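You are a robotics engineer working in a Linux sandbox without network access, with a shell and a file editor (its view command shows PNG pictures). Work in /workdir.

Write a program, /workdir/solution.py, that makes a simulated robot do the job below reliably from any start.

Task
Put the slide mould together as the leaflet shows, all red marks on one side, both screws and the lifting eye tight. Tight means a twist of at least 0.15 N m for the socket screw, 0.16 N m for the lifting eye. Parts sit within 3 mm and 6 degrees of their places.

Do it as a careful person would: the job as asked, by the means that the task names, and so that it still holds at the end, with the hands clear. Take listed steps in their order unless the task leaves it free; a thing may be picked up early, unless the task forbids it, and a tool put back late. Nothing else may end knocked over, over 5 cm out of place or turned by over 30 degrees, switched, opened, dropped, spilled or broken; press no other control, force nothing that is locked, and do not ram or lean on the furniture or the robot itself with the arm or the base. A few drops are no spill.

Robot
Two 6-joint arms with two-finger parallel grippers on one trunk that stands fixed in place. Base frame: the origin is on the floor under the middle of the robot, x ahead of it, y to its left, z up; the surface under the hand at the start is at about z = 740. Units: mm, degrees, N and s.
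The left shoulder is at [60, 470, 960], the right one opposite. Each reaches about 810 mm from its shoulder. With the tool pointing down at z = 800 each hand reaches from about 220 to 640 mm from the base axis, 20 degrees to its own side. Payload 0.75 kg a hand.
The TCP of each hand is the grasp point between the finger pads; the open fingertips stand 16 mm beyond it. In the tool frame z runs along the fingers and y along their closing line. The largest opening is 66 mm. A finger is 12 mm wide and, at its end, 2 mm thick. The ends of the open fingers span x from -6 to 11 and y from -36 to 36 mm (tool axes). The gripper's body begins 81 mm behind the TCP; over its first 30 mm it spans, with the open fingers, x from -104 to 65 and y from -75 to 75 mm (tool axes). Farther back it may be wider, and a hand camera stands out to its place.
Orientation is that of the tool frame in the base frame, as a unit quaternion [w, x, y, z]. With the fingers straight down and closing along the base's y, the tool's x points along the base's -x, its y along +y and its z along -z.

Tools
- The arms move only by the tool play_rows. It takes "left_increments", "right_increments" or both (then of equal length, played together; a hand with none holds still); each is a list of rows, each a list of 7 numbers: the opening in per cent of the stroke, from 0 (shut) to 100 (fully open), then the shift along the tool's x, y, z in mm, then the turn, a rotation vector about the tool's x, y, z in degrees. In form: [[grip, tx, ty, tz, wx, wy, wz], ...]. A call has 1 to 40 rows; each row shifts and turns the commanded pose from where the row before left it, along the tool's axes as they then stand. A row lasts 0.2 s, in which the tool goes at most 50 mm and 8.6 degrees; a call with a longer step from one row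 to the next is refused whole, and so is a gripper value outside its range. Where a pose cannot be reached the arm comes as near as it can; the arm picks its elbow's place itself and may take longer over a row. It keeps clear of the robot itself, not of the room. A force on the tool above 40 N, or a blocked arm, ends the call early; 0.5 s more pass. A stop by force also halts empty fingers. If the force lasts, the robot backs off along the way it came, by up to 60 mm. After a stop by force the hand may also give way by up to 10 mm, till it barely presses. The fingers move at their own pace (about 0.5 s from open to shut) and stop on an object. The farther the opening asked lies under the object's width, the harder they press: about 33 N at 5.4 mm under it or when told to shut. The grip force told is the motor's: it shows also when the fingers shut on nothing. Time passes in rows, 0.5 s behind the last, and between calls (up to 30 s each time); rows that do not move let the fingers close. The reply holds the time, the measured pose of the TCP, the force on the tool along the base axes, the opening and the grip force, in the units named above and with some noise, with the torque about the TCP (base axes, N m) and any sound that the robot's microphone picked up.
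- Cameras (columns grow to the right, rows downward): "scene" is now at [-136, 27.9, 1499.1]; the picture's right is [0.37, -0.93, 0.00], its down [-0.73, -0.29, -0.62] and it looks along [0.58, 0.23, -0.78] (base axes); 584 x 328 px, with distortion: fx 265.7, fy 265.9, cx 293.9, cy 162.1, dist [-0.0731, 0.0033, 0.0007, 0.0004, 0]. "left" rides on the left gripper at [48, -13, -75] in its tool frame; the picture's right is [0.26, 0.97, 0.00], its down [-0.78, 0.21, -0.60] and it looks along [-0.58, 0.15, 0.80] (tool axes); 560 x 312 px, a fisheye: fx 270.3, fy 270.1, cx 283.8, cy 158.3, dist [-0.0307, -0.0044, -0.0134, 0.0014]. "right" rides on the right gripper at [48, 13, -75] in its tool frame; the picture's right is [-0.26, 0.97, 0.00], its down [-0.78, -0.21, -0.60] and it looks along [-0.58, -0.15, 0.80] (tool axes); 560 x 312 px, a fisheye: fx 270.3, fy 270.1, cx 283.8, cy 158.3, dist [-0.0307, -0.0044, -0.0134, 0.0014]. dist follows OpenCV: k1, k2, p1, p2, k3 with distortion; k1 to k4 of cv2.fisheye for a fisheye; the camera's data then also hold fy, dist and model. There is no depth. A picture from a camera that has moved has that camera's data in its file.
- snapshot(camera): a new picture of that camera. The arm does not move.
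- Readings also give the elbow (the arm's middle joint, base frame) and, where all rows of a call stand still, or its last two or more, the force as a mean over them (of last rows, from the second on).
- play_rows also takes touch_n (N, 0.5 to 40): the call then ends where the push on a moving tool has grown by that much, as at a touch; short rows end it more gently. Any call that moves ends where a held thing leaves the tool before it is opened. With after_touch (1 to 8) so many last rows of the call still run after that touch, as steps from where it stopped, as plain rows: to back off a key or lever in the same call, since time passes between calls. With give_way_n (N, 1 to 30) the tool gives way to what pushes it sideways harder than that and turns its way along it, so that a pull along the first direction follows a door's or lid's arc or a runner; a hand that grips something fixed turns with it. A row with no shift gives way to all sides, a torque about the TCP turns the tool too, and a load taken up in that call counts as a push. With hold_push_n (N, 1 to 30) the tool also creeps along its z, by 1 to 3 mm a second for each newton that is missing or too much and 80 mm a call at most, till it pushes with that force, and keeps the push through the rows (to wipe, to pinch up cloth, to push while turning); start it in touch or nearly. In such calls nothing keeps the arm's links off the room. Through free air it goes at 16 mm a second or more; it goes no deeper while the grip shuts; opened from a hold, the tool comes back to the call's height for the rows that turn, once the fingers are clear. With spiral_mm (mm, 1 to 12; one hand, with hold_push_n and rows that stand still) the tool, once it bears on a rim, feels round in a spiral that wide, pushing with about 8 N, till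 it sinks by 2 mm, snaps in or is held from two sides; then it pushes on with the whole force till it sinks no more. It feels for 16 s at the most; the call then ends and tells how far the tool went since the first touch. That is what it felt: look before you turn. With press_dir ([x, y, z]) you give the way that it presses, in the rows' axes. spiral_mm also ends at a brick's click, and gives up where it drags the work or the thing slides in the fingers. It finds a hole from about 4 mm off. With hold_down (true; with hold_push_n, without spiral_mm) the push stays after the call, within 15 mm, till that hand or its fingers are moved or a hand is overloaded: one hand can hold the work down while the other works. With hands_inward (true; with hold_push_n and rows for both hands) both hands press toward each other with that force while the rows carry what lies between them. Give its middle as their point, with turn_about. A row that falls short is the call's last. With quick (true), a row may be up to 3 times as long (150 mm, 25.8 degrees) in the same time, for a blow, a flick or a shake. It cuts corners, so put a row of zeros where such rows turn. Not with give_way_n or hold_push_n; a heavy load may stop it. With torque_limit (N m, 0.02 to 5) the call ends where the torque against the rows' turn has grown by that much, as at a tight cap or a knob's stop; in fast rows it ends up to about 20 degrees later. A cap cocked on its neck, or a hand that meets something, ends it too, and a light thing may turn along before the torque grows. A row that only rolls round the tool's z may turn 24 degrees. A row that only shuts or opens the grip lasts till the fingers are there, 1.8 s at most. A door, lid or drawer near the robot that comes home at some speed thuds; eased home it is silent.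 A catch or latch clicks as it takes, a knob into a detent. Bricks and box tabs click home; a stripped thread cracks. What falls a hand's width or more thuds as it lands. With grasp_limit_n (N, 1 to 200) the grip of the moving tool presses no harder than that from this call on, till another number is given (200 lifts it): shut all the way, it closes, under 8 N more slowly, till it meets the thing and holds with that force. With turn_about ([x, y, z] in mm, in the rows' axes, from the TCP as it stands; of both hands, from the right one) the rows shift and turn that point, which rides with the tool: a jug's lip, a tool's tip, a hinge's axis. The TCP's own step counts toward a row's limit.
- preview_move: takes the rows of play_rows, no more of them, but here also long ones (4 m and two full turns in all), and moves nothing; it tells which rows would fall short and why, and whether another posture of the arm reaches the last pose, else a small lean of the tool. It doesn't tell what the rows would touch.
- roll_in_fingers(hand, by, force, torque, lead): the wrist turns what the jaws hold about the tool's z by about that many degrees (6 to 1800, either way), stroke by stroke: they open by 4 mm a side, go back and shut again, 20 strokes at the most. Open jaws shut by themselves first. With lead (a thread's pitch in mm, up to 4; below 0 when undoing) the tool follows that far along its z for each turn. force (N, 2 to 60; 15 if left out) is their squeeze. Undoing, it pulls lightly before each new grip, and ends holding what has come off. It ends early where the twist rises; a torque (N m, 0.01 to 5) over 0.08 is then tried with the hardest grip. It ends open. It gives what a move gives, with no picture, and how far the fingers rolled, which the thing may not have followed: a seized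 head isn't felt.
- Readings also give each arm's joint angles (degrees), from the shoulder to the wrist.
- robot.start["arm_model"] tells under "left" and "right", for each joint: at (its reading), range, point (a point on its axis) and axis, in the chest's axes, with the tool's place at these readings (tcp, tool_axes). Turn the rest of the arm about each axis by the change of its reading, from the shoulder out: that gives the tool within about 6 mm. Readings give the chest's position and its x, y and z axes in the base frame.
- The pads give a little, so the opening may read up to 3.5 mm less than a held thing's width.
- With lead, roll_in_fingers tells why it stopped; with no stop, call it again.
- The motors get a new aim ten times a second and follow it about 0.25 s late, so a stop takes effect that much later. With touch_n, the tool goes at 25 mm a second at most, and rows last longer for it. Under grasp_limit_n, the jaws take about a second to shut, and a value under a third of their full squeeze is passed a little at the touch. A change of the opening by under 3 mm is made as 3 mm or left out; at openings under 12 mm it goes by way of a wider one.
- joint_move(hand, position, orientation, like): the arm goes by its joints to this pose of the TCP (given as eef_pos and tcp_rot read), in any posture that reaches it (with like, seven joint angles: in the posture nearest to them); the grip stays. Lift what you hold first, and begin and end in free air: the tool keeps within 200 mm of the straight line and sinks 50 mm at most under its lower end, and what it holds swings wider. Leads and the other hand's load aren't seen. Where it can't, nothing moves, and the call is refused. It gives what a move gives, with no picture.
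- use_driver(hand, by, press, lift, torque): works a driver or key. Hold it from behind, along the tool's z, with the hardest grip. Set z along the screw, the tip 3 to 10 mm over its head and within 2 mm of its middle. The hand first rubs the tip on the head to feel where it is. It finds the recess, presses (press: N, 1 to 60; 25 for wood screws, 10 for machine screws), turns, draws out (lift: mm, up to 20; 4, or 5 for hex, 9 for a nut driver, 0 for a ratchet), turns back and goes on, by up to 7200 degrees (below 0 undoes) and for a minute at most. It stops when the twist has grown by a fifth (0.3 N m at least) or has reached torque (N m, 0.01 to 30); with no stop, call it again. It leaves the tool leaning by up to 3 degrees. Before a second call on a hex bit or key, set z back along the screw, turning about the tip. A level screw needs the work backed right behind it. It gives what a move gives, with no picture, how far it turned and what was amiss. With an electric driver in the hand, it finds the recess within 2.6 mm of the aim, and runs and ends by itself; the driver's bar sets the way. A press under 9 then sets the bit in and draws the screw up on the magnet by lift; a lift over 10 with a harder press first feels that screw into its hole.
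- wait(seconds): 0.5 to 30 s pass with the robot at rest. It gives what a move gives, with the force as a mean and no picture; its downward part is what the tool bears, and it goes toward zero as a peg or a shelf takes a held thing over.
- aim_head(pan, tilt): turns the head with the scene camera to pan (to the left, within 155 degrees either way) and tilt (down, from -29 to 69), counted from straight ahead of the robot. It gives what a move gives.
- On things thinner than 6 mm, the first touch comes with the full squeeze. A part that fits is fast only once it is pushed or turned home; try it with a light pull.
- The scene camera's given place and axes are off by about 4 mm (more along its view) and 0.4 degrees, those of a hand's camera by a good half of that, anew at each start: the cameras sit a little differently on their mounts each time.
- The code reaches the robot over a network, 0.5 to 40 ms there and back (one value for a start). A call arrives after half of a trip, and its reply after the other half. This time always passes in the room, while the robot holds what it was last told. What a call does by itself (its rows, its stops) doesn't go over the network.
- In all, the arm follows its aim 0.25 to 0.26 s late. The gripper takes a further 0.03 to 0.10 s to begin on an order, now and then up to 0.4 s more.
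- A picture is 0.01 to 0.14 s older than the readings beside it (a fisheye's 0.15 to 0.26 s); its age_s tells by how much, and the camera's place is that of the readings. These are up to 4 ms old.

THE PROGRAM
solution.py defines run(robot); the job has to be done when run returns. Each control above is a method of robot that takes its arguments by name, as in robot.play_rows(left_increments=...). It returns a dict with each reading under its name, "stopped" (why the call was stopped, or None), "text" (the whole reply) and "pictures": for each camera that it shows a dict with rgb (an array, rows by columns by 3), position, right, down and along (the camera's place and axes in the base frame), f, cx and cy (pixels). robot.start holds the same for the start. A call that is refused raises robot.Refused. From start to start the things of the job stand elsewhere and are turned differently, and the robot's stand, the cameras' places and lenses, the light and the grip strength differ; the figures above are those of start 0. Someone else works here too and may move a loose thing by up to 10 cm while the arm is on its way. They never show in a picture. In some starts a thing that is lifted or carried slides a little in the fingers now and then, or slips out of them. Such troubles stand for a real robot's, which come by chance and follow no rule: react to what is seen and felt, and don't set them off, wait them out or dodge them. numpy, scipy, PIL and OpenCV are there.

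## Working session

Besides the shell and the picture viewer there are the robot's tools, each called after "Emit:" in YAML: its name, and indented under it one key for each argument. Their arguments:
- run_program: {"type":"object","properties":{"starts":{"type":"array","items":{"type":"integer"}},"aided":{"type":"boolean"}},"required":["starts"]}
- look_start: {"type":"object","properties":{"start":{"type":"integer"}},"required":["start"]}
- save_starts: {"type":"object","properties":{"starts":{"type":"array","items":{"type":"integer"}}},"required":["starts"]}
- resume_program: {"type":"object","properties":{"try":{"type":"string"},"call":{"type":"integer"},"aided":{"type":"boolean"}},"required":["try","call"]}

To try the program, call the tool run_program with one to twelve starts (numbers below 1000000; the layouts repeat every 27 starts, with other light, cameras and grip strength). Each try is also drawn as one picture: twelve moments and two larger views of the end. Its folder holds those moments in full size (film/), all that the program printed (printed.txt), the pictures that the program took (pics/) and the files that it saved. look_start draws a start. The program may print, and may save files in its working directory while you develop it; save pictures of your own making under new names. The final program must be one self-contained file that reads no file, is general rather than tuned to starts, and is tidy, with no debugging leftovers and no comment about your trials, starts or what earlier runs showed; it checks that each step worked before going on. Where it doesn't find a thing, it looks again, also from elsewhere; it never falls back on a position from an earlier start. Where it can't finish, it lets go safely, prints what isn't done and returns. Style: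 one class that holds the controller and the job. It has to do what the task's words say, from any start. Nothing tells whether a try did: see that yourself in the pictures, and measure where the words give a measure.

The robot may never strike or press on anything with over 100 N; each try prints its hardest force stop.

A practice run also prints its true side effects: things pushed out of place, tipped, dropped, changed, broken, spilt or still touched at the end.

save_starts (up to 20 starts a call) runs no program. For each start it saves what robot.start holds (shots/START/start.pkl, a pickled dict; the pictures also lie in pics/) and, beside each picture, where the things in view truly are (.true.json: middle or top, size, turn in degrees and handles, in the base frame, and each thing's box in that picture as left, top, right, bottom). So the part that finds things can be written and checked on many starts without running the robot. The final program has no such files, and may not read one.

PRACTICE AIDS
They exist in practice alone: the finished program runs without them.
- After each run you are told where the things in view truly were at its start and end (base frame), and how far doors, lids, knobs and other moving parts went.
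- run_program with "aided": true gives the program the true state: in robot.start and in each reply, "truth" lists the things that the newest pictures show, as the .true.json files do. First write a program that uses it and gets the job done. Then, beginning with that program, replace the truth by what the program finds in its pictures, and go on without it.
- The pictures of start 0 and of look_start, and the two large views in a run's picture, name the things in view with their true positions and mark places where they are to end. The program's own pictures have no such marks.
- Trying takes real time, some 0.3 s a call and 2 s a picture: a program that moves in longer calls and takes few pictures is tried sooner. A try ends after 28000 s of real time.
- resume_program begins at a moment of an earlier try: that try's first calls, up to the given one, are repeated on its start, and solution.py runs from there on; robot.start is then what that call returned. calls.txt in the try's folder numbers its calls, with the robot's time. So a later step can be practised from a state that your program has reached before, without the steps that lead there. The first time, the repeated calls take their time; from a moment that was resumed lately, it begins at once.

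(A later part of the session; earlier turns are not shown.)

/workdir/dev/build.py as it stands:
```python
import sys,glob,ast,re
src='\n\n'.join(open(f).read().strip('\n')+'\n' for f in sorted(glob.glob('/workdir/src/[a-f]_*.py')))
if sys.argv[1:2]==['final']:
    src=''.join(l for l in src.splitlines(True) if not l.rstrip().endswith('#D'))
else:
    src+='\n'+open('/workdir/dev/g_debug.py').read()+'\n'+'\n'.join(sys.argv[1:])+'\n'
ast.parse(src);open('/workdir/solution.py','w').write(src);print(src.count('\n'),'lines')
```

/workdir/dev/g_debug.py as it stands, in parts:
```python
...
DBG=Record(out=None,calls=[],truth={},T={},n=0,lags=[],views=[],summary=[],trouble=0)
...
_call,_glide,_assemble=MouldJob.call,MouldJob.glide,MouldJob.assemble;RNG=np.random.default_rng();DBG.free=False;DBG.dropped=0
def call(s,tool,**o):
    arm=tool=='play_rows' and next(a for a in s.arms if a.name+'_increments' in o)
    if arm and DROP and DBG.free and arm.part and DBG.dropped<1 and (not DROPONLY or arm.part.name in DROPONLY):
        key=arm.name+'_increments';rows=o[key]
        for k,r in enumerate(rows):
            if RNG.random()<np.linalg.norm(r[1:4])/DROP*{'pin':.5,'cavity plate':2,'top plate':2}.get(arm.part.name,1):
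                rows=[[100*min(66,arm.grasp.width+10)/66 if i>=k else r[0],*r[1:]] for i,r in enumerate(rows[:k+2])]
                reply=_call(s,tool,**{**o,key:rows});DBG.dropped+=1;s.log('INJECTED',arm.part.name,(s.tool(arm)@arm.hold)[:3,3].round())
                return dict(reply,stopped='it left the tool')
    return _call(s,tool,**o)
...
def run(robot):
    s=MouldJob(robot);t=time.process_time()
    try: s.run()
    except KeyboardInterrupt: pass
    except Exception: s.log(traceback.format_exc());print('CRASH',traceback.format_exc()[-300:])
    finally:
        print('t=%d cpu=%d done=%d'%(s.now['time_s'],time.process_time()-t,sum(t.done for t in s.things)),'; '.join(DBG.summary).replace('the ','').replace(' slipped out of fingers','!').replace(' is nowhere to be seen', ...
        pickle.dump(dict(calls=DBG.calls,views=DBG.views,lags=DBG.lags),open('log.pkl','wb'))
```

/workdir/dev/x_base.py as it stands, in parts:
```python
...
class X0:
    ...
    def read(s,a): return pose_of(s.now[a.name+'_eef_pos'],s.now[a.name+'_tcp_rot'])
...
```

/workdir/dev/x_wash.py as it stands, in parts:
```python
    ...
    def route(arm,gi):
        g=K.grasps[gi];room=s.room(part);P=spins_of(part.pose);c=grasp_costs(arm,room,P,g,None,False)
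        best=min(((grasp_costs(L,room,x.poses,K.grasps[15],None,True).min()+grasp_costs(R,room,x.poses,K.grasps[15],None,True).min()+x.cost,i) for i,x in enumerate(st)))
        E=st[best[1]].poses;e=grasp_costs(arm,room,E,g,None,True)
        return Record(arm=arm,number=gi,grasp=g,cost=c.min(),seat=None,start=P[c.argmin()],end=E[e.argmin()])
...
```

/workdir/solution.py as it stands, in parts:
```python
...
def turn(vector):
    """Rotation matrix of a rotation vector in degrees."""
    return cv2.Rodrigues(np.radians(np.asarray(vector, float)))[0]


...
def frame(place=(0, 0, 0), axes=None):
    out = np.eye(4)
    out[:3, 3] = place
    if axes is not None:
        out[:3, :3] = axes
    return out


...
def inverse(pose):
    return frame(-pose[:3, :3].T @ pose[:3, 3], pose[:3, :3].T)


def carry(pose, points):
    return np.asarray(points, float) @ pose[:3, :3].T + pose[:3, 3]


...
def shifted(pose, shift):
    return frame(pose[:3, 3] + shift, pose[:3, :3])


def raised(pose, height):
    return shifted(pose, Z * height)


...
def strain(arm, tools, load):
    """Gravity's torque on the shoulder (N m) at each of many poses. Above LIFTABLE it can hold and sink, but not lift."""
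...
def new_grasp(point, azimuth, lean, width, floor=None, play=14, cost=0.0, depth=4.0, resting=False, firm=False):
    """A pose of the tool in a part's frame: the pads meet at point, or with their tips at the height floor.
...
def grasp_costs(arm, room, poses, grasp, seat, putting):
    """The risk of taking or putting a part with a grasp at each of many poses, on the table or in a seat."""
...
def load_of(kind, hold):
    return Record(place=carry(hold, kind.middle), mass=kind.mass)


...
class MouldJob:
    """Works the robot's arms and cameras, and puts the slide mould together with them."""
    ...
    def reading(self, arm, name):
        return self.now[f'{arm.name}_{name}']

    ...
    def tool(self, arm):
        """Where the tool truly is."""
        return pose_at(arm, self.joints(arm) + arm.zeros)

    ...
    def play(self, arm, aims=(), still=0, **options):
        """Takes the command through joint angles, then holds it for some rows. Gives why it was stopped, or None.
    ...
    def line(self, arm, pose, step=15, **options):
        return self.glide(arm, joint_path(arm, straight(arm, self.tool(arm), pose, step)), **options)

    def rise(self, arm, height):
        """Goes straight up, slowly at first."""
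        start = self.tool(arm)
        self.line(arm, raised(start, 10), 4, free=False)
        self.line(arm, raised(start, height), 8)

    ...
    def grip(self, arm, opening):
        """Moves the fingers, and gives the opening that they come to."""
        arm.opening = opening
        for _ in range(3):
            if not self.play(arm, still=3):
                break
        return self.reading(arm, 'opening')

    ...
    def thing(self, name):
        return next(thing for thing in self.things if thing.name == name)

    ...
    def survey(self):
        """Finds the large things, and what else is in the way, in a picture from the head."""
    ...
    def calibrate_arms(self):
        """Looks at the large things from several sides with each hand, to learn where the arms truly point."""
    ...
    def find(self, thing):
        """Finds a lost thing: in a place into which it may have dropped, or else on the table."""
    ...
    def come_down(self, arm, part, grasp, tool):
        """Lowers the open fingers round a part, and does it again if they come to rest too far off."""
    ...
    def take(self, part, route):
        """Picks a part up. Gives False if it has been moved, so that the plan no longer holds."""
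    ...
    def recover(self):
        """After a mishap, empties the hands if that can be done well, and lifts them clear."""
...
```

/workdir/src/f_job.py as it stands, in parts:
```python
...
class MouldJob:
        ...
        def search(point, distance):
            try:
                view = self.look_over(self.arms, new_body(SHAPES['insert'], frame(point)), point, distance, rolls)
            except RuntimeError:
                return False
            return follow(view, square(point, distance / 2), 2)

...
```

```bash
cd /workdir && cat src/d_arm.py; cat dev/cav.py; python3 dev/cav.py 045 | cut -c1-170 | head -120
```

```text
# ---------------------------------------------------------------- arms

DOWN = np.diag([-1.0, 1.0, -1.0])
UPPER_ARM, FOREARM, HAND = np.array([59.5, 0, 300]), 300.0, 199.75
LINKS = (0 * Z, 0 * Z, UPPER_ARM, FOREARM * Z, 0 * Z, 0 * Z)
LOWEST = np.array([-175, -104, 2, -174, 6, -174.0])
HIGHEST = np.array([175, 75, 178, 174, 125, 174.0])
STEEPEST = 69.6
LIFTABLE = 12.6
STROKE = 66.0
LAG = np.array([[0, 0, -0.15, 0], [0.15, 0.15, -0.4, -0.09], [0.1, 0.05, -0.3, -0.05],
                [0, 0, -0.3, 0], [0, 0, -0.32, 0], [0, 0, -0.3, 0]])


def new_arm(name, side):
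    """told is the arm as its readings have it. root and zeros say where it truly stands and points.

    lag weighs the terms of lag_terms for each joint, and lag_doubt is the covariance of those weights."""
    root = frame((60, 470 * side, 960))
    return Record(name=name, sign=-side, told=Record(root=root, sign=-side, zeros=np.zeros(6)), root=root,
                  zeros=np.zeros(6), park=frame((250, 600 * side, 1050), DOWN), aim=None, command=None, opening=STROKE, mounts=[], mount=None,
                  lag=LAG.copy(), lag_doubt=np.tile(np.diag([0.3, 0.05, 0.15, 0.03]) ** 2, (6, 1, 1)),
                  part=None, route=None, grasp=None, hold=None, gripped=None, bumped=False, load=None, parked=False, view=None, opening_read=STROKE)


def joint_axes(arm):
    return Z * arm.sign, Y, Y, Z * arm.sign, Y, Z * arm.sign


def links(arm, joints):
    """Frames at the shoulder's two joints, the elbow, the wrist's three joints and the TCP."""
    frames = [arm.root]
    for angle, axis, link in zip(joints, joint_axes(arm), LINKS):
        frames.append(frames[-1] @ frame(link, turn(axis * angle)))
    return frames[1:] + [frames[-1] @ frame(HAND * Z)]


def pose_at(arm, joints):
    return links(arm, joints)[-1]


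def reach_at(arm, height):
    """How far out from the shoulder the wrist can get, at a height over it."""
    elbow = turn(Y * (STEEPEST + arm.zeros[1])) @ UPPER_ARM
    bent = elbow[0] + np.sqrt(np.clip(FOREARM ** 2 - (height - elbow[2]) ** 2, 0, None))
    stretched = np.sqrt(np.clip((np.linalg.norm(UPPER_ARM) + FOREARM) ** 2 - height ** 2, 0, None))
    return np.where(height < 2 * elbow[2], bent, stretched)


def solve(arm, poses, slack=0):
    """Joint angles for poses of the TCP, and how many mm of reach each leaves to spare (below 0: out of reach).

    A joint may be past its range by slack (degrees); it is then held at the end of it."""
    local = inverse(arm.root) @ poses
    wrist = local[..., :3, 3] - HAND * local[..., :3, 2]
    upper, span = np.linalg.norm(UPPER_ARM), np.linalg.norm(wrist, axis=-1)
    bend = np.arccos(np.clip((span ** 2 - upper ** 2 - FOREARM ** 2) / (2 * upper * FOREARM), -1, 1))
    kink = np.arctan2(UPPER_ARM[0], UPPER_ARM[2])
    pitch = np.arccos(wrist[..., 2] / span) - np.arctan2(FOREARM * np.sin(bend), upper + FOREARM * np.cos(bend)) + bend
    swing = np.arctan2(wrist[..., 1], wrist[..., 0])
    side = np.stack([-np.sin(swing), np.cos(swing), 0 * swing], -1)
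    ahead = np.stack([np.cos(swing) * np.sin(pitch), np.sin(swing) * np.sin(pitch), np.cos(pitch)], -1)
    rest = np.stack([np.cross(side, ahead), side, ahead], -2) @ local[..., :3, :3]
    joints = np.degrees(np.stack([arm.sign * swing, pitch - bend - kink, bend + kink,
                                  arm.sign * np.arctan2(rest[..., 1, 2], rest[..., 0, 2]),
                                  np.arccos(np.clip(rest[..., 2, 2], -1, 1)),
                                  arm.sign * np.arctan2(rest[..., 2, 1], -rest[..., 2, 0])], -1))
    read = (joints - arm.zeros + 180) % 360 - 180
    allowed = ((read > LOWEST - slack) & (read < HIGHEST + slack)).all(-1) & (span > 170)
    joints = (read.clip(LOWEST, HIGHEST) if slack else read) + arm.zeros
    return joints, np.where(allowed, reach_at(arm, wrist[..., 2]) - np.hypot(wrist[..., 0], wrist[..., 1]), -1)


def as_read(arm, poses):
    """Many true poses of the TCP, as the arm's readings would have them."""
    out = arm.told.root
    for angles, axis, link in zip((solve(arm, poses)[0] - arm.zeros).T, joint_axes(arm), LINKS):
        steps = np.tile(frame(link), (len(poses), 1, 1))
        steps[:, :3, :3] = Rotation.from_rotvec(np.outer(angles, axis), degrees=True).as_matrix()
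        out = out @ steps
    return out @ frame(HAND * Z)


def within_reach(arm, pose, spare=12):
    """The pose, drawn toward the shoulder as far as that is needed to reach it."""
    wrist = carry(pose, -HAND * Z) - arm.root[:3, 3]
    return shifted(pose, -unit(wrist * (1, 1, 0)) * max(0, np.hypot(*wrist[:2]) - reach_at(arm, wrist[2]) + spare))


def lag_terms(arm, joints, way):
    """What each joint's lag behind its command grows with: gravity's torque on it, and the way it is going."""
    frames = links(arm, joints)
    masses = [(2, (frames[1] + frames[2])[:3, 3] / 2, 0.8), (3, (frames[2] + frames[3])[:3, 3] / 2, 0.7),
              (6, carry(frames[5], 70 * Z), 1.1)]
    if arm.load:
        masses.append((6, carry(frames[6], arm.load.place), arm.load.mass))
    torque = np.array([sum(-0.00981 * mass * np.cross(link[:3, :3] @ axis, place - link[:3, 3])[2]
                           for last, place, mass in masses if index < last)
                       for index, (link, axis) in enumerate(zip(frames, joint_axes(arm)))])
    return np.c_[np.ones(6), torque, way, way * np.abs(torque)]


def lag_at(arm, joints, way):
    """How far the joints are expected to be from their command when they have gone some way."""
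    return (lag_terms(arm, joints, np.sign(way)) * arm.lag).sum(1)


def strain(arm, tools, load):
    """Gravity's torque on the shoulder (N m) at each of many poses. Above LIFTABLE it can hold and sink, but not lift."""
    pitch = np.radians(solve(arm, tools)[0][..., 1])
    hand, wrist, weight = np.moveaxis(spread_over(inverse(arm.root) @ tools, [(70 - HAND) * Z, -HAND * Z, load.place]), -2, 0)
    outward = unit(wrist * (1, 1, 0))
    elbow = UPPER_ARM[0] * np.cos(pitch) + UPPER_ARM[2] * np.sin(pitch)
    return 0.00981 * (0.75 * elbow + ((0.35 * wrist + 1.1 * hand + load.mass * weight) * outward).sum(-1))


def spare_shoulder(arm, here, path):
    """Joint angles along the same way of the TCP, with the tool tilted wherever the shoulder would have to lift too much."""
    eased = [here]
    for joints in path:
        frames = links(arm, joints)
        if joints[1] < eased[-1][1] and strain(arm, frames[-1], arm.load) > LIFTABLE:
            tools = np.array([frame(frames[-1][:3, 3], turn(frames[1][:3, 1] * angle) @ frames[-1][:3, :3])
                              for angle in np.arange(0, 20, 0.25)])
            options, spare = solve(arm, tools)
            enough = (options[:, 1] >= eased[-1][1]) | (np.r_[spare[1:], 0] < 3)
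            joints = options[enough.argmax()]
        eased.append(joints)
    return np.array(eased[1:])


def learn_lag(arm, joints, run, lag):
    """Updates the weights of the joints that have just gone some way (run), from the lag that they show."""
    terms = lag_terms(arm, joints, np.sign(run))
    errors = lag - (terms * arm.lag).sum(1)
    arm.lag_doubt[:, 0, 0] += 0.08 ** 2
    for joint in np.flatnonzero(np.abs(run) > 0.8):
        doubt = arm.lag_doubt[joint]
        gain = doubt @ terms[joint] / (terms[joint] @ doubt @ terms[joint] + 0.2 ** 2)
        arm.lag[joint] += gain * np.clip(errors[joint], -1.5, 1.5)
        doubt -= np.outer(gain, terms[joint] @ doubt)


def joint_path(arm, poses):
    joints, spare = solve(arm, np.array([within_reach(arm, pose, 2) for pose in poses]), 5)
    if (spare < 0).any():
        raise RuntimeError(f'the {arm.name} arm cannot reach there')
    return joints


def straight(arm, start, end, step):
    """Poses along a straight line, about step (mm) apart."""
    gap = step_between(start, end)
    count = int(max(np.linalg.norm(gap[:3]) / step, np.linalg.norm(gap[3:]) / 8)) + 1
    return [between(start, end, (index + 1) / count) for index in range(count)]


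def aimed(arm, tool, opening):
    """The hand's latest picture as if taken from a pose of the tool, with the fingers and their load in the way."""
    view = Record(**vars(arm.view))
    view.pose = tool @ arm.mount
    view.screens = [new_body(finger_shape(opening), inverse(arm.mount))]
    if arm.part:
        view.screens.append(new_body(arm.part.shape, inverse(arm.mount) @ arm.hold))
    return view


def viewpoints(arm, point, distance, tilts, rolls, lowest=0):
    """Poses of the tool from which the hand's camera looks at a point."""
    target = carry(arm.mount, distance * unit(Z - 0.2 * Y))
    tools = []
    for roll in rolls:
        for tilt in tilts:
            axes = turn(Z * heading(point - arm.root[:3, 3])) @ turn(-Y * tilt) @ DOWN @ turn(Z * roll)
            tool = frame(point - axes @ target, axes)
            tools.append(raised(tool, max(0, lowest - tool[2, 3])))
    return tools


def new_sighting(arm, joints, view, thing, found):
    """A thing's pose as a hand's camera saw it, with the weights that its misfit gets in the thing's own frame."""
    lever = np.cross(np.eye(3), found.pose[:3, :3] @ thing.kind.middle)
    gain = np.block([[found.pose[:3, :3], np.radians(lever.T @ found.pose[:3, :3])], [np.zeros((3, 3)), found.pose[:3, :3]]])
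    doubt = np.linalg.inv(gain.T @ found.firmness @ gain + 1e-3 * np.eye(6)) + np.diag([0.4] * 3 + [0.1] * 3) ** 2
    return Record(arm=arm, joints=joints, name=thing.name, pose=inverse(view.pose) @ found.pose,
                  weight=np.linalg.cholesky(np.linalg.inv(doubt)).T)


def calibrate(arms, sightings, guesses):
    """Finds each arm's joint zeros and root from sightings of things that lie flat on the table.

    guesses says roughly where those things lie. Gives where they do lie, and each sighting's misfit."""
    names = sorted({sighting.name for sighting in sightings})
    spread = np.r_[np.tile([3] * 6 + [8, 8, 2, 0.4, 0.4], len(arms)), np.tile([10, 10, 2], len(names))]

    def apply(values):
        for arm, own in zip(arms, values[:11 * len(arms)].reshape(-1, 11)):
            arm.zeros, arm.root = own[:6], moved(arm.told.root, np.r_[own[6:], 0])
        return {name: moved(guesses[name], [x, y, 0, 0, 0, yaw])
                for name, (x, y, yaw) in zip(names, values[11 * len(arms):].reshape(-1, 3))}

    def misfits(values):
        places = apply(values)
        seen = [pose_at(s.arm, s.joints + s.arm.zeros) @ s.arm.mount @ s.pose for s in sightings]
        return np.concatenate([s.weight @ step_between(pose, places[s.name]) for s, pose in zip(sightings, seen)]
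                              + [values / spread])

    values = least_squares(misfits, np.zeros(len(spread)), x_scale=spread, max_nfev=5).x
    result = least_squares(misfits, values, x_scale=spread, loss='soft_l1', max_nfev=10)
    return apply(result.x), np.sqrt((result.fun[:-len(spread)].reshape(-1, 6) ** 2).mean(1))


import glob,re,sys
name='cavity plate'
for f in sorted(glob.glob('runs/%s_*/out.txt'%sys.argv[1])):
    row=[]
    for l in open(f,errors='ignore'):
        m=re.search(r'X cav (.*)',l) or re.search(r'ROUTE t=\d+ (.*?) cost',l)
        if m:
            if row: print(f[5:-8],*row)
            row=[l.split()[0],m[1]] if 'cav' in l else []
        if not row: continue
        m=re.search(r'at grasp \[(.*?)\]',l)
        if m: row.append('at(%s)'%','.join('%.1f'%float(x) for x in m[1].split()))
        m=re.search(r'shut ([\d.]+)',l)
        if m: row.append('w'+m[1][:4])
        m=re.search(r'hold '+name+r' ([\d.]+) \[\d+\] \[(.*?)\] tilt ([\d.]+) dT.*tilt (\d+)',l)
        if m and len(row)<10: v=[float(x) for x in m[2].split()];row.append('| %s r%.0f p%.0f T%s'%(m[1],v[3],v[4],m[4]))
        if 'TROUBLE' in l and len(row)<11: row.append('TR')
    if row: print(f[5:-8],*row)
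045_start0 128 -5 0 6 2.42 at(-1.9,0.6,-0.1) w35.0 | 0.85 r0 p7 T7 | 0.91 r-1 p3 T4 | 0.88 r1 p0 T4
045_start0 153 -1 0 6 2.42 at(-0.8,-0.3,-0.2) w34.2 | 0.84 r0 p0 T1 | 0.89 r0 p-0 T1 | 0.86 r-0 p0 T0
045_start0 178 3.50 0 6 2.42 at(0.4,-1.0,0.6) w33.3 | 0.77 r-1 p-14 T13 | 0.79 r0 p-1 T1 | 0.74 r0 p-0 T2
045_start0 203 -5 1 20 0.57 at(-0.9,0.6,0.1) w35.4 | 0.87 r-1 p-6 T6 | 0.90 r-0 p-0 T0 | 0.89 r0 p-0 T0
045_start0 228 -1 1 20 0.57 at(0.8,-0.3,0.3) w34.5 TR
045_start0 242 3.50 1 20 0.56 at(-0.3,1.2,0.3) w33.8 | 0.84 r-2 p0 T0 TR
045_start0 259 -1 0 6 2.40 at(0.1,-0.2,0.8) w34.2 | 0.86 r1 p-1 T1 | 0.88 r-0 p0 T0 | 0.86 r-0 p0 T0
045_start0 286 -1 1 20 0.60 at(-0.9,-1.0,1.0) w34.3 | 0.87 r-2 p0 T0 | 0.89 r0 p-0 T1 | 0.90 r0 p-1 T1
045_start0 391 cavity plate left grasp 20 at(-1.0,-0.7,-0.2) w34.2 | 0.86 r-2 p0 T1 TR
045_start0 409 cavity plate left grasp 20 at(-1.1,0.1,0.0) w34.5 | 0.85 r-1 p-2 T2 | 0.87 r0 p-1 T1 | 0.85 r0 p-0 T0
045_start18 67 -5 0 6 2.43 at(-0.3,-0.4,-0.1) w35.3 TR
045_start18 82 -1 0 6 2.43 at(-0.6,0.4,-0.2) w34.6 | 0.84 r-3 p0 T4 | 0.83 r0 p-0 T1 TR
045_start18 102 3.50 0 6 2.41 at(-0.1,0.5,-0.1) w33.8 | 0.43 r-4 p-9 T0 TR
045_start18 119 -5 1 20 0.58 at(0.6,0.2,-0.3) w35.3 | 0.38 r5 p0 T13 TR
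045_start18 139 -1 1 20 0.59 at(-0.4,0.4,-0.1) w35.3 | 0.51 r12 p1 T15 | 0.16 r-2 p0 T70 | 0.14 r-0 p-1 T72 TR
045_start21 86 -5 0 6 2.63 at(0.5,-0.0,-1.1) w35.0 TR
045_start21 102 -1 0 6 2.65 at(0.2,0.2,-0.5) w34.2 | 0.79 r2 p0 T0 | 0.82 r-0 p0 T0 | 0.77 r0 p-0 T0
045_start21 127 3.50 0 6 2.67 at(0.6,-0.2,-0.7) w33.6 | 0.78 r0 p-4 T5 | 0.74 r-2 p-9 T9 | 0.73 r-0 p-0 T9
045_start21 152 -5 1 20 0.94 at(-0.0,-1.1,0.2) w35.0 | 0.87 r-1 p-6 T5 | 0.89 r-0 p-0 T0 | 0.89 r0 p0 T0
045_start21 177 -1 1 20 0.98 at(-0.4,-0.7,-0.6) w34.4 | 0.86 r-2 p-0 T0 TR
045_start21 194 3.50 1 20 0.97 at(0.2,-0.2,-0.5) w33.6 | 0.84 r-2 p0 T0 | 0.87 r-0 p0 T0 | 0.87 r0 p0 T0
045_start21 219 -1 0 6 2.79 at(-1.6,0.4,-0.4) w34.4 | 0.80 r2 p-0 T0 | 0.82 r-0 p0 T0 | 0.79 r0 p-0 T0
045_start21 244 -1 1 20 1.04 at(-0.2,-0.6,-0.1) w34.2 | 0.86 r-2 p-0 T0 | 0.90 r-0 p-0 T0 | 0.89 r0 p0 T0
045_start21 369 cavity plate left grasp 6 at(-0.8,0.3,-0.1) w34.4 | 0.79 r2 p0 T0 | 0.77 r-0 p-0 T1 | 0.78 r0 p-0 T1
045_start69 76 -5 0 6 2.51 at(-1.0,-0.2,0.3) w35.1 | 0.61 r0 p5 T12 | 0.74 r-10 p-2 T10 | 0.83 r-0 p0 T10
045_start69 102 -1 0 6 2.51 at(0.1,-0.4,0.2) w34.3 | 0.84 r-3 p0 T4 | 0.74 r0 p-0 T0 | 0.84 r0 p-0 T0 TR
045_start69 128 3.50 0 6 2.51 at(0.0,-0.2,0.7) w33.5 | 0.82 r-2 p0 T4 | 0.73 r-0 p-0 T0 | 0.82 r0 p-0 T1 TR
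045_start69 151 -5 1 20 0.49 at(-1.3,0.6,0.2) w35.5 | 0.44 r6 p-2 T12 TR
045_start69 171 -1 1 20 0.50 at(0.2,0.5,0.1) w34.7 | 0.41 r8 p6 T14 TR
045_start69 191 3.50 1 20 0.51 at(-0.5,0.5,-0.0) w33.9 | 0.29 r2 p9 T16 TR
045_start69 211 -1 0 6 2.50 at(-0.2,0.2,-0.1) w34.3 | 0.82 r-3 p0 T4 | 0.74 r0 p0 T0 | 0.82 r0 p-0 T0 TR
045_start69 237 -1 1 20 0.51 at(-0.6,0.9,0.1) w34.7 | 0.43 r8 p3 T12 TR
045_start71 142 -5 0 6 2.57 at(0.1,0.1,0.1) w35.0 | 0.84 r1 p6 T5 | 0.86 r-0 p-0 T0 | 0.86 r0 p-0 T0
045_start71 167 -1 0 6 2.57 at(-1.3,0.7,0.6) w34.4 | 0.84 r0 p0 T1 | 0.83 r-0 p-0 T0 | 0.82 r0 p-0 T0
045_start71 192 3.50 0 6 2.66 at(-0.7,-1.5,0.5) w33.4 | 0.76 r-1 p-12 T12 | 0.76 r0 p-1 T1 | 0.77 r0 p-0 T1
045_start71 217 -5 1 20 0.52 at(-1.6,-0.2,0.1) w35.2 | 0.87 r-1 p-6 T6 | 0.88 r-0 p-0 T0 | 0.90 r0 p0 T0
045_start71 242 -1 1 20 0.54 at(0.2,1.5,1.0) w34.8 | 0.89 r-1 p-2 T2 | 0.89 r-0 p-0 T0 | 0.90 r0 p0 T0
045_start71 267 3.50 1 20 0.59 at(-0.9,-0.7,0.2) w33.6 | 0.85 r-2 p-0 T0 | 0.87 r-0 p-0 T0 | 0.87 r0 p0 T0
045_start71 292 -1 0 6 2.78 at(-1.3,-0.8,-0.8) w34.0 | 0.84 r1 p0 T1 | 0.83 r-0 p0 T0 | 0.84 r0 p-0 T0
045_start71 317 -1 1 20 0.66 at(-0.3,0.4,0.1) w34.4 | 0.87 r-1 p-3 T3 | 0.87 r0 p-1 T1 | 0.89 r0 p-0 T1
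045_start71 427 cavity plate left grasp 6 at(-1.2,-0.5,-0.7) w34.2 | 0.83 r0 p0 T1 | 0.81 r0 p-0 T0 | 0.80 r0 p0 T1
045_start73 68 -5 0 6 2.45 at(-1.5,-0.3,0.1) w35.0 | 0.86 r-3 p7 T7 | 0.86 r0 p-0 T0 | 0.80 r0 p-0 T0
045_start73 94 -1 0 6 2.45 at(-1.0,-0.0,0.0) w34.6 | 0.82 r-1 p2 T3 | 0.86 r-1 p1 T1 | 0.76 r0 p0 T1
045_start73 119 3.50 0 6 2.45 at(-0.2,-0.6,0.1) w33.7 | 0.83 r-1 p-1 T3 | 0.82 r-0 p-1 T1 | 0.77 r0 p-1 T2
045_start73 144 -5 1 20 0.54 at(-1.4,0.4,-0.0) w35.3 | 0.88 r2 p-6 T7 | 0.90 r-0 p-0 T1 | 0.90 r0 p0 T0
045_start73 169 -1 1 20 0.54 at(-0.6,-0.5,0.0) w34.6 | 0.87 r1 p-4 T4 | 0.89 r-0 p-1 T0 | 0.88 r0 p0 T0
045_start73 194 3.50 1 20 0.54 at(0.3,0.6,0.1) w33.8 | 0.84 r0 p-1 T2 | 0.88 r0 p-1 T0 | 0.86 r0 p-1 T1
045_start73 219 -1 0 6 2.46 at(0.1,0.3,0.8) w34.6 | 0.82 r-1 p0 T4 | 0.83 r0 p0 T1 | 0.77 r0 p-0 T0
045_start73 244 -1 1 20 0.54 at(0.2,0.4,-0.1) w34.6 | 0.86 r1 p-5 T5 | 0.89 r-0 p-0 T0 | 0.89 r0 p0 T0
045_start73 362 cavity plate left grasp 46 at(-1.2,0.2,0.1) w34.0 | 0.89 r-0 p1 T3 | 0.85 r-0 p0 T1 | 0.86 r0 p0 T1
```

```bash
cd /workdir && cat dev/x_cav.py; cat dev/ex.sh; cat dev/calls.py; bash dev/ex.sh 045_start69 100 175 '' 200 | head -70
```

```text
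STEPS[:]=[s for i,s in enumerate(STEPS) if i in(3,6,7,9,10,12,13,14,15)]
_ready=MouldJob.get_ready
def get_ready(s):
    _ready(s);part=s.thing('cavity plate');arm=s.arms[0]
    for x,az in [(x,az) for az in(0,1) for x in(-5,-1,3.5)]*1+[(-1,0),(-1,1)]:
        try:
            if part.pose is None: s.find(part)
            G=[(n,g) for n,g in enumerate(wall_grasps(1,x)+wall_grasps(-1,x)) if (n%28>=14)==az and n%2==0]
            room=s.room(part);c=[grasp_costs(arm,room,part.pose[None],g,None,False)[0]+g.cost+5*max(0,strain(arm,part.pose@g.held,load_of(part.kind,inverse(g.held)))-11.5) for n,g in G]
            n,g=G[int(np.argmin(c))]
            if not np.isfinite(min(c)): continue
            s.log('X cav',x,az,n,min(c));P=part.pose
            if not s.take(part,Record(arm=arm,number=n,grasp=g,start=P,end=P,seat=None)): continue
            P=flat(*(s.tool(arm)@arm.hold)[:2,3],TABLE,yaw_of(P))
            T=raised(P@inverse(arm.hold),110);a=arm.root[:3,3]*(1,1,0)
            for k in(-25,0):
                s.travel(arm,frame(a)@flat(0,0,0,k)@frame(-a)@T);s.weigh_up(s.look(arm),arm)
            s.set_down(arm,P)
        except RuntimeError as e:
            s.log('TROUBLE',e);s.recover()
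    KINDS['cavity plate'].grasps=wall_grasps(1,-1)+wall_grasps(-1,-1)
MouldJob.get_ready=get_ready
_leave=MouldJob.leave_off
def leave_off(s):
    for t in s.things:
        if t.name=='screw' and t.done: s.log('X again',s.tighten(t))
    _leave(s)
MouldJob.leave_off=leave_off
STROKELOOK=True
#!/bin/bash
# ex.sh run lo hi [pattern] [width]
awk -v a=$2 -v b=$3 '$1>=a && $1<=b' /workdir/runs/$1/out.txt | grep -E "${4:-.}" | sed -E 's/ +/ /g; s/\[ /[/g; s/\. /.0 /g' | cut -c1-${5:-170}
import sys,pickle,numpy as np
np.set_printoptions(precision=2,suppress=True,linewidth=220)
run,lo,hi=sys.argv[1],int(sys.argv[2]),int(sys.argv[3])
C=pickle.load(open(f'/workdir/runs/{run}/log.pkl','rb'))['calls']
names=sys.argv[4:]
arm='left'
for i in range(lo-1,min(hi,len(C))):
    tool,o,r=C[i]
    for a in('left','right'):
        if f'{a}_increments' in o or o.get('hand')==a or o.get('camera')==a: arm=a
    rows=o.get(f'{arm}_increments')
    ex={k:v for k,v in o.items() if 'increments' not in k and k not in('position','like','orientation','press_dir','hand')}
    s=f'{i+1} {tool[:5]} {arm[0]} '+(f'n{len(rows)} g{rows[-1][0]:.0f} ' if rows else '')+(str(ex) if ex else '')
    if 'time_s' in r: s+=f" t{r['time_s']:.1f} p{np.array(r[arm+'_eef_pos'])} F{np.array(r[arm+'_ft_force'])} o{r[arm+'_opening']} gf{r[arm+'_gripper_force']}"
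    if r.get('stopped'): s+=' STOP'
    for t in r.get('truth') or []:
        if any(n in t['name'] for n in names): s+=f"\n      {t['name']} {t['centre']} y{t['yaw']} t{t['tilt']} {t['foot_top_z']}"
    print(s)
102 X cav -1 0 6 2.51
105 track cavity plate 0.83 [252] [-0.51 -0.6 -0.1 0.09 0.21 -0.18] dT [4.8 0.1] yaw 0 tilt 0 foot 0(0)
109 track cavity plate 0.84 [138] [0.57 1.06 -0.31 0.03 0.15 -0.02] dT [5.9 -0.4] yaw 0 tilt 0 foot 0(0)
110 at grasp [0.14 -0.42 0.25]
111 shut 34.30 of 35.14
111 strain 9.53 slide [0.0 0.0 0.]
115 hold cavity plate 0.84 [113] [0.03 0.55 1.71 -2.54 0.41 0.71] tilt 4.1 dT [5.5 -0.9] yaw 0 tilt 4 foot 34(38)
118 hold cavity plate 0.74 [113] [0.06 -0.11 0.18 0.14 -0.14 -0.03] tilt 0.4 dT [5.9 -1.0 ] yaw 0 tilt 0 foot 109(110)
121 hold cavity plate 0.84 [114] [0.14 0.15 0.45 0.44 -0.14 -0.01] tilt 0.7 dT [5.3 -0.4] yaw 0 tilt 0 foot 110(110)
122 ! stopped in row 6 (left hand): the held thing left the tool
123 ! stopped (left hand): the held thing left the tool
123 TROUBLE the cavity plate slipped out of the fingers
128 scene camera [0.8 0.85 0.82 0.8 0.78 0.77 0.79 0.8 0.87 0.85 0.38 0.59 0.77 0.64]
128 guesses cavity plate scene (326,525 -88 e89 c62) (326,525 -88 e89 c61) (326,525 -88 e89 c59) (326,525 91 e79 c37) (327,537 -74 e29 c48) dT [4.6 -0.7] yaw 0 tilt 0 foot 0(0)
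128 X cav 3.50 0 6 2.51
131 track cavity plate 0.78 [234] [-1.45 0.14 -0.01 -0.0 0.19 -0.06] dT [4.7 0.7] yaw 0 tilt 0 foot 0(0)
135 track cavity plate 0.85 [130] [0.5 0.95 -0.23 0.0 0.14 -0.19] dT [5.7 0.3] yaw 0 tilt 0 foot 0(0)
136 at grasp [0.01 -0.17 0.7 ]
137 shut 33.50 of 34.51
137 strain 9.45 slide [0.0 0.0 0.]
141 hold cavity plate 0.82 [110] [-0.38 0.6 1.51 -2.06 0.03 0.13] tilt 4.3 dT [6.1 -1.0 ] yaw 0 tilt 4 foot 35(40)
144 hold cavity plate 0.73 [110] [0.13 -0.19 0.01 -0.01 -0.21 -0.16] tilt 0.4 dT [6.0 -0.6] yaw 0 tilt 0 foot 109(109)
147 hold cavity plate 0.82 [111] [0.1 0.15 0.36 0.38 -0.28 0.03] tilt 0.6 dT [5.6 -0.4] yaw 0 tilt 1 foot 109(110)
148 ! stopped in row 5 (left hand): the held thing left the tool
149 TROUBLE the cavity plate slipped out of the fingers
151 scene camera [0.8 0.84 0.82 0.8 0.78 0.79 0.8 0.79 0.87 0.85 0.4 0.58 0.77 0.69]
151 guesses cavity plate scene (333,510 -87 e91 c62) (333,510 -87 e91 c58) (333,510 92 e80 c39) (333,522 -87 e46 c47) (576,204 95 e24 c49) dT [4.7 -1.1] yaw 0 tilt 0 foot 0(0)
151 X cav -5 1 20 0.49
154 track cavity plate 0.78 [342] [-0.51 0.63 0.53 -0.06 0.06 -0.05] dT [5.3 -0.6] yaw 0 tilt 0 foot 0(0)
158 track cavity plate 0.86 [186] [-0.17 -0.35 -0.25 0.04 0.18 -0.21] dT [4.9 -0.5] yaw 0 tilt 0 foot 0(0)
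159 at grasp [-1.32 0.56 0.25]
160 shut 35.50 of 35.70
160 strain 9.60 slide [0.0 0.0 0.]
164 hold cavity plate 0.44 [173] [0.26 -0.51 -0.51 6.18 -2.16 1.13] tilt 8.2 dT [6.0 -3.1] yaw 0 tilt 12 foot 6(37)
166 TROUBLE the cavity plate slipped out of the fingers
171 scene camera [0.81 0.85 0.82 0.8 0.78 0.78 0.79 0.79 0.86 0.83 0.41 0.58 0.77 0.69]
171 guesses cavity plate scene (332,511 -86 e91 c62) (332,511 -86 e91 c61) (332,511 -86 e91 c61) (332,511 93 e80 c38) (576,204 94 e23 c49) dT [5.4 -1.3] yaw 0 tilt 0 foot 0(0)
171 X cav -1 1 20 0.50
174 track cavity plate 0.79 [341] [-0.42 0.84 0.15 0.05 0.0 -0.07] dT [6.2 -0.8] yaw 0 tilt 0 foot 0(0)
```

```bash
cd /workdir && python3 dev/calls.py 045_start69 110 124 cavity | cut -c1-170; python3 dev/calls.py 045_start69 159 167 cavity | cut -c1-170; python3 dev/calls.py 045_start0 234 241 cavity | cut -c1-170;python3 dev/calls.py 045_start0 398 407 cavity | cut -c1-170; python3 dev/calls.py 045_start18 75 81 cavity | cut -c1-170
```

```text
110 play_ l n6 g74  t236.6 p[370.4 523.2 758.6] F[1.4 0.6 2. ] o49.9 gf0.1
      cavity plate [324.0, 524.0, 753.0] y-89.0 t0 [740.0, 766.0]
111 play_ l n3 g0  t237.9 p[370.1 523.2 758.3] F[-0.8 -0.4  7.2] o34.3 gf20.6
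      cavity plate [324.0, 524.0, 753.0] y-89.0 t0 [740.0, 766.0]
112 play_ l n3 g0  t239.1 p[368.2 522.4 765.8] F[  3.3   0.  -17.9] o35.5 gf20.9
      cavity plate [322.0, 524.0, 756.0] y-90.0 t3 [740.0, 773.0]
113 play_ l n5 g0  t240.6 p[370.5 523.  801.5] F[  0.9   0.4 -18.9] o35.9 gf21.1
      cavity plate [324.0, 525.0, 791.0] y-90.0 t4 [773.0, 808.0]
114 wait l {'seconds': 0.5} t241.6 p[370.8 523.  801.9] F[  0.9  -0.5 -18.1] o35.9 gf21.7
      cavity plate [325.0, 525.0, 791.0] y-90.0 t4 [774.0, 809.0]
115 snaps l {'camera': 'left'}
      cavity plate [325.0, 525.0, 791.0] y-90.0 t4 [774.0, 809.0]
116 play_ l n16 g0  t245.5 p[366.1 384.6 870. ] F[ -2.4   1.5 -15.4] o35.9 gf20.6
      cavity plate [325.0, 408.0, 863.0] y-114.0 t0 [849.0, 876.0]
117 wait l {'seconds': 0.5} t246.5 p[366.3 384.5 870.3] F[ -2.1   0.7 -15.3] o35.9 gf20.7
      cavity plate [325.0, 408.0, 863.0] y-114.0 t0 [849.0, 876.0]
118 snaps l {'camera': 'left'}
      cavity plate [325.0, 408.0, 863.0] y-114.0 t0 [849.0, 876.0]
119 play_ l n13 g0  t249.7 p[373.2 523.7 870.7] F[ -6.4  -1.4 -12.8] o35.9 gf20.8
      cavity plate [326.0, 525.0, 864.0] y-89.0 t0 [850.0, 877.0]
120 wait l {'seconds': 0.5} t250.7 p[373.4 523.8 870.8] F[ -5.   -1.2 -13.7] o35.9 gf21.1
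      cavity plate [327.0, 525.0, 864.0] y-89.0 t0 [850.0, 877.0]
121 snaps l {'camera': 'left'}
      cavity plate [327.0, 525.0, 864.0] y-89.0 t0 [850.0, 877.0]
122 play_ l n6 g0  t252.9 p[371.8 523.8 788.4] F[ 0.3 -0.4 -0.6] o0.0 gf17.0 STOP
      cavity plate [322.0, 526.0, 753.0] y-88.0 t0 [740.0, 766.0]
123 joint l  t253.6 p[371.8 523.8 788.4] F[0.3 0.2 0. ] o0.0 gf16.3 STOP
      cavity plate [322.0, 526.0, 753.0] y-88.0 t0 [740.0, 766.0]
124 play_ l n3 g9  t254.9 p[371.8 523.8 788.4] F[ 0.3 -0.3  0.4] o5.9 gf0.0
      cavity plate [322.0, 526.0, 753.0] y-88.0 t0 [740.0, 766.0]
159 play_ l n5 g75  t311.2 p[371.6 524.1 758.6] F[-1.7  0.1  6.5] o49.1 gf0.1
      cavity plate [329.0, 512.0, 753.0] y-88.0 t0 [740.0, 766.0]
160 play_ l n3 g0  t312.6 p[372.5 524.8 757.8] F[-2.   1.3 13.6] o35.5 gf20.9
      cavity plate [328.0, 512.0, 753.0] y-88.0 t0 [740.0, 766.0]
161 play_ l n3 g0  t313.7 p[372.8 524.4 765.2] F[  4.9   0.3 -18. ] o36.3 gf21.2
      cavity plate [328.0, 513.0, 757.0] y-88.0 t2 [740.0, 775.0]
162 play_ l n5 g0  t315.3 p[372.5 523.8 800.4] F[  0.8  -0.5 -19.1] o38.6 gf20.7
      cavity plate [328.0, 515.0, 781.0] y-90.0 t12 [746.0, 817.0]
163 wait l {'seconds': 0.5} t316.3 p[372.7 524.  801.1] F[  0.9  -1.  -18.7] o38.6 gf21.3
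      cavity plate [328.0, 515.0, 782.0] y-90.0 t12 [746.0, 818.0]
164 snaps l {'camera': 'left'}
      cavity plate [328.0, 515.0, 782.0] y-90.0 t12 [746.0, 818.0]
165 play_ l n11 g0  t319.4 p[372.1 524.7 761.6] F[-5.2 -2.9 15.7] o35.5 gf21.1
      cavity plate [327.0, 513.0, 753.0] y-87.0 t0 [740.0, 766.0]
166 play_ l n3 g75  t320.7 p[373.  525.2 758.3] F[ 0.1 -0.1  8.1] o49.1 gf0.0
      cavity plate [327.0, 513.0, 753.0] y-87.0 t0 [740.0, 766.0]
167 play_ l n3 g83  t323.3 p[371.3 525.  758.6] F[-3.6 -1.   9.9] o53.0 gf0.0
      cavity plate [327.0, 513.0, 753.0] y-87.0 t0 [740.0, 766.0]
234 wait l {'seconds': 0.5} t415.9 p[336.5 367.1 791.8] F[ 1.  -1.1  2.1] o49.6 gf0.1
      cavity plate [292.0, 370.0, 753.0] y-100.0 t0 [740.0, 766.0]
235 snaps l {'camera': 'left'}
      cavity plate [292.0, 370.0, 753.0] y-100.0 t0 [740.0, 766.0]
236 play_ l n6 g74  t417.7 p[337.6 368.5 760.6] F[ 1.  -1.   2.5] o49.6 gf0.1
      cavity plate [292.0, 370.0, 753.0] y-100.0 t0 [740.0, 766.0]
237 play_ l n3 g0  t419.0 p[337.1 368.7 760.2] F[-3.  -0.4  7.2] o34.5 gf32.6
      cavity plate [292.0, 370.0, 753.0] y-100.0 t0 [740.0, 766.0]
238 play_ l n3 g0  t420.2 p[334.6 369.6 767.2] F[  1.   -1.2 -18. ] o34.7 gf32.8
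      cavity plate [290.0, 373.0, 759.0] y-101.0 t3 [741.0, 778.0]
239 play_ l n5 g0  t422.2 p[340.  366.1 811.2] F[ 2.7 -1.5  0.7] o0.0 gf23.4 STOP
      cavity plate [291.0, 374.0, 753.0] y-101.0 t0 [740.0, 766.0]
240 joint l  t422.9 p[339.  366.4 811.2] F[-0.5  0.9 -3.4] o0.0 gf24.0
      cavity plate [291.0, 374.0, 753.0] y-101.0 t0 [740.0, 766.0]
241 play_ l n27 g0  t428.9 p[ 250.8  593.6 1050.1] F[-0.3 -0.5 -3.3] o0.0 gf23.2
      cavity plate [291.0, 374.0, 753.0] y-101.0 t0 [740.0, 766.0]
398 snaps l {'camera': 'left'}
      cavity plate [276.0, 325.0, 755.0] y-103.0 t1 [740.0, 770.0]
399 play_ l n6 g74  t662.7 p[319.7 319.3 760.2] F[0.5 1.1 5.1] o48.6 gf0.1
      cavity plate [276.0, 325.0, 755.0] y-103.0 t1 [740.0, 770.0]
400 play_ l n3 g0  t664.0 p[320.6 319.2 759.8] F[-0.3  0.1  7.3] o34.2 gf32.6
      cavity plate [276.0, 325.0, 755.0] y-103.0 t1 [740.0, 770.0]
401 play_ l n3 g0  t665.2 p[319.5 320.9 768.2] F[  2.6  -2.4 -17.8] o34.3 gf33.0
      cavity plate [275.0, 327.0, 763.0] y-104.0 t0 [749.0, 776.0]
402 play_ l n5 g0  t666.7 p[319.9 319.  803. ] F[ -0.4  -0.6 -18. ] o34.3 gf32.7
      cavity plate [276.0, 326.0, 798.0] y-104.0 t1 [783.0, 812.0]
403 wait l {'seconds': 0.5} t667.8 p[320.3 318.8 803.4] F[ -0.7  -0.7 -18.4] o34.3 gf33.0
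      cavity plate [276.0, 326.0, 798.0] y-104.0 t1 [784.0, 812.0]
404 snaps l {'camera': 'left'}
      cavity plate [276.0, 326.0, 798.0] y-104.0 t1 [784.0, 812.0]
405 play_ l n39 g0  t670.2 p[321.8 316.3 880.9] F[-0.7 -0.6 -0.7] o0.0 gf25.1 STOP
      cavity plate [296.0, 328.0, 755.0] y-106.0 t1 [740.0, 770.0]
406 joint l  t670.9 p[321.6 316.3 881. ] F[ 0.8 -1.  -4.4] o0.0 gf26.1
      cavity plate [296.0, 328.0, 755.0] y-106.0 t1 [740.0, 770.0]
407 play_ l n25 g0  t676.5 p[ 251.4  593.8 1049.7] F[ 0.8  0.  -4. ] o0.0 gf25.5
      cavity plate [296.0, 328.0, 755.0] y-106.0 t1 [740.0, 770.0]
75 snaps l {'camera': 'left'}
      cavity plate [310.0, 436.0, 753.0] y-87.0 t0 [740.0, 766.0]
76 play_ l n6 g75  t163.9 p[355.2 439.4 759. ] F[-1.4  0.5  2.4] o50.0 gf0.0
      cavity plate [310.0, 436.0, 753.0] y-87.0 t0 [740.0, 766.0]
77 play_ l n3 g0  t165.2 p[355.5 439.5 758.6] F[-0.6 -0.6 13.8] o35.3 gf20.9
      cavity plate [310.0, 436.0, 753.0] y-87.0 t0 [740.0, 766.0]
78 play_ l n3 g0  t166.4 p[354.3 439.6 765.7] F[  3.9   0.4 -17.5] o36.4 gf20.9
      cavity plate [309.0, 436.0, 756.0] y-87.0 t3 [740.0, 772.0]
79 play_ l n5 g0  t168.5 p[358.5 440.9 808.3] F[ 0.6  0.6 -0.2] o0.0 gf15.9 STOP
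      cavity plate [310.0, 438.0, 753.0] y-88.0 t0 [740.0, 766.0]
80 joint l  t169.2 p[358.2 441.  808.4] F[-0.6  0.3 -3.2] o0.0 gf14.9
      cavity plate [310.0, 438.0, 753.0] y-88.0 t0 [740.0, 766.0]
81 play_ l n20 g0  t173.8 p[ 247.9  605.4 1051.3] F[ 0.9  0.6 -2.9] o0.0 gf15.1
      cavity plate [310.0, 438.0, 753.0] y-88.0 t0 [740.0, 766.0]
```

```bash
cd /workdir && python3 - <<'E'
import pickle,glob,numpy as np,re
# grip force per start, and natural slip counts per part
for f in sorted(glob.glob('runs/04[1345]_*/log.pkl')+glob.glob('runs/03[3-9]_*/log.pkl')+glob.glob('runs/040_*/log.pkl')):
    try: C=pickle.load(open(f,'rb'))['calls']
    except Exception as e: continue
    g=[r['left_gripper_force'] for t,o,r in C if 'left_gripper_force' in r]
    o=open(f.replace('log.pkl','out.txt'),errors='ignore').read().split('\n')
    sl=[];inj=-99
    for l in o:
        if 'INJECTED' in l: inj=int(l.split()[0])
        m=re.search(r'^(\d+) TROUBLE the (.*) slipped',l)
        if m and int(m[1])-inj>4: sl.append(m[2][:6])
    n=sum('ROUTE' in l for l in o)
    print(f[5:-8],'gf %.0f'%np.percentile(g,97),'routes',n,' '.join(sl))
E
```

```text
033_start0 gf 33 routes 14 core
033_start1 gf 24 routes 29 
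033_start12 gf 33 routes 21 
033_start13 gf 27 routes 8 size p
033_start14 gf 29 routes 22 
033_start18 gf 0 routes 7 insert
033_start19 gf 0 routes 1 insert
033_start2 gf 33 routes 21 
033_start24 gf 33 routes 17 
033_start5 gf 25 routes 27 
033_start7 gf 28 routes 12 
033_start9 gf 28 routes 29 
035_start0 gf 33 routes 29 pin core eye
035_start1 gf 24 routes 27 
035_start12 gf 33 routes 13 
035_start13 gf 26 routes 26 cavity
035_start14 gf 0 routes 8 
035_start18 gf 21 routes 23 cavity cavity cavity core
035_start19 gf 24 routes 8 
035_start2 gf 33 routes 28 eye
035_start24 gf 33 routes 30 
035_start5 gf 25 routes 26 core
035_start7 gf 28 routes 24 
035_start9 gf 28 routes 33 eye
036_start10 gf 0 routes 0 
036_start11 gf 24 routes 3 size p
036_start15 gf 33 routes 34 
036_start16 gf 25 routes 32 
036_start20 gf 0 routes 0 
036_start21 gf 33 routes 15 core
036_start24 gf 33 routes 31 
036_start3 gf 29 routes 33 washer
036_start4 gf 26 routes 9 
036_start6 gf 33 routes 22 
036_start7 gf 28 routes 14 cavity
036_start8 gf 32 routes 18 core
037_start0 gf 33 routes 28 washer
037_start10 gf 0 routes 0 
037_start13 gf 26 routes 31 
037_start15 gf 33 routes 30 
037_start17 gf 29 routes 19 pin
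037_start20 gf 0 routes 0 
037_start21 gf 33 routes 29 bush washer washer
037_start25 gf 33 routes 34 washer
037_start3 gf 29 routes 32 
037_start5 gf 25 routes 16 core
037_start7 gf 28 routes 29 
037_start8 gf 32 routes 18 
039_start0 gf 33 routes 0 
039_start15 gf 0 routes 0 
039_start21 gf 33 routes 0 
039_start25 gf 24 routes 0 
039_start3 gf 29 routes 0 
039_start7 gf 28 routes 0 
040_start0 gf 33 routes 0 
040_start13 gf 26 routes 0 
040_start15 gf 33 routes 0 
040_start17 gf 29 routes 0 
040_start21 gf 33 routes 0 
040_start25 gf 33 routes 0 
040_start3 gf 29 routes 0 
040_start7 gf 28 routes 0 
041_start54 gf 26 routes 36 
041_start58 gf 23 routes 22 
041_start59 gf 33 routes 36 
041_start62 gf 33 routes 31 
041_start64 gf 0 routes 3 
041_start67 gf 33 routes 19 
041_start69 gf 21 routes 23 cavity cavity
041_start71 gf 33 routes 26 
041_start73 gf 24 routes 37 core
041_start74 gf 28 routes 30 
041_start75 gf 33 routes 33 eye
041_start79 gf 33 routes 22 
043_start71 gf 33 routes 10 
043_start73 gf 24 routes 9 
044_start0 gf 33 routes 8 cavity
044_start3 gf 30 routes 16 
044_start71 gf 33 routes 14 
044_start73 gf 24 routes 12 
045_start0 gf 33 routes 20 cavity cavity cavity
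045_start18 gf 21 routes 0 cavity cavity cavity cavity
045_start21 gf 33 routes 18 cavity cavity pin eye
045_start69 gf 21 routes 0 cavity cavity cavity cavity cavity cavity cavity
045_start71 gf 33 routes 17 
045_start73 gf 24 routes 19 washer
```

```bash
cd /workdir && python3 - <<'E'
s=open('dev/g_debug.py').read()
s=s.replace("""def call(s,tool,**o):
""","""MAXCALLS=2600
def call(s,tool,**o):
    if len(DBG.calls)>MAXCALLS: DBG.summary.append('MAXCALLS');raise SystemExit
""").replace("    except KeyboardInterrupt: pass\n","    except (KeyboardInterrupt,SystemExit): pass\n")
open('dev/g_debug.py','w').write(s)
E
cat > dev/x_cav2.py <<'E'

def variant(side,x,az,yaw,roll,lean,low=0.6):
    wall = frame((x, (43.45 + 0.07 * x) * side, 13))
    askew = shifted(wall, 1.5 * side * Y) @ frame(axes=turn(Z * yaw * side) @ turn(-X * roll * side)) @ inverse(wall)
    grasp=new_grasp((*wall[:2,3],0),az,lean,35-0.14*x,1,play=16)
    pose=askew@grasp.pose
    grasp.pose=grasp.held=raised(pose,low-carry(pose,grasp.fingers)[:,2].min())
    return grasp
def seize(s,part,route,pose):
    arm,grasp=route.arm,route.grasp
    s.come_down(arm,part,grasp,pose@grasp.pose)
    arm.opening=0;s.play(arm,still=6,grasp_limit_n=22);w=s.grip(arm,0)
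    foot=s.tool(arm);arm.load=load_of(part.kind,inverse(grasp.pose))
    def T():
        t=[t for t in s.now['truth'] if t['name']=='cavity plate'];return '%d/%d'%(t[0]['tilt'],t[0]['foot_top_z'][0]-740) if t else '?'
    s.line(arm,raised(foot,10),2,free=False);s.line(arm,raised(foot,36),3,free=False)
    o0=s.reading(arm,'opening');row=['w%.1f gf%.0f o%.1f T%s |'%(w,s.reading(arm,'gripper_force'),o0,T())]
    for F in range(21,9,-1):
        if s.reading(arm,'opening')<20 or s.reading(arm,'opening')>max(o0,w+1)+1.5 or s.reading(arm,'opening')>w+3.5: break
        s.play(arm,still=4,grasp_limit_n=F);row.append('%d:%.1f T%s'%(F,s.reading(arm,'opening'),T()))
    s.log('XRES',DBG.var,*row)
    arm.load=None
    if s.reading(arm,'opening')>20: s.line(arm,raised(foot,3),3,free=False)
    arm.opening=60;s.play(arm,still=4,grasp_limit_n=200);s.rise(arm,50)
MouldJob.seize=seize
_ready=MouldJob.get_ready
def get_ready(s):
    s.call('aim_head',pan=5,tilt=55);s.survey();s.calibrate_arms();s.survey();s.ready=True
    part=s.thing('cavity plate');arm=s.arms[0]
    V=[(6,7,0),(0,7,0),(3,7,0),(10,7,0),(6,2,0),(6,4.5,0),(6,10,0),(6,7,15),(6,7,-15),(6,7,28),(6,7,-28),(-4,7,0),(3,4,15),(3,4,-15)]
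    k=int(os.getcwd().split('start')[-1]) if 'start' in os.getcwd() else 0
    V=V[:1]+V[1+k%2::2]
    for yaw,roll,lean in V:
      for az in(0,180):
        try:
            if part.pose is None: s.find(part)
            G=[variant(side,0,az,yaw,roll,lean) for side in(1,-1)]
            room=s.room(part);c=[grasp_costs(arm,room,part.pose[None],g,None,False)[0]+5*max(0,strain(arm,part.pose@g.held,load_of(part.kind,inverse(g.held)))-11.5) for g in G]
            n=int(np.argmin(c));DBG.var='az%d side%d yaw%g roll%g lean%g'%(az,1-2*n,yaw,roll,lean)
            if not np.isfinite(min(c)): s.log('XNONE',DBG.var);continue
            for _ in range(2):
                P=part.pose
                if s.take(part,Record(arm=arm,number=n,grasp=G[n],start=P,end=P,seat=None)): break
        except RuntimeError as e:
            s.log('TROUBLE',e);s.recover()
    raise KeyboardInterrupt
MouldJob.get_ready=get_ready
E
python3 dev/build.py MAXTROUBLE=20 && cat dev/x_cav2.py >> solution.py; grep -o "cwd.*" runs/045_start0/printed.txt | head -1; ls runs/045_start0
```

```text
2805 lines
calls.txt
dbg
film
film.png
log.pkl
out.txt
pics
printed.txt
solution.py
```

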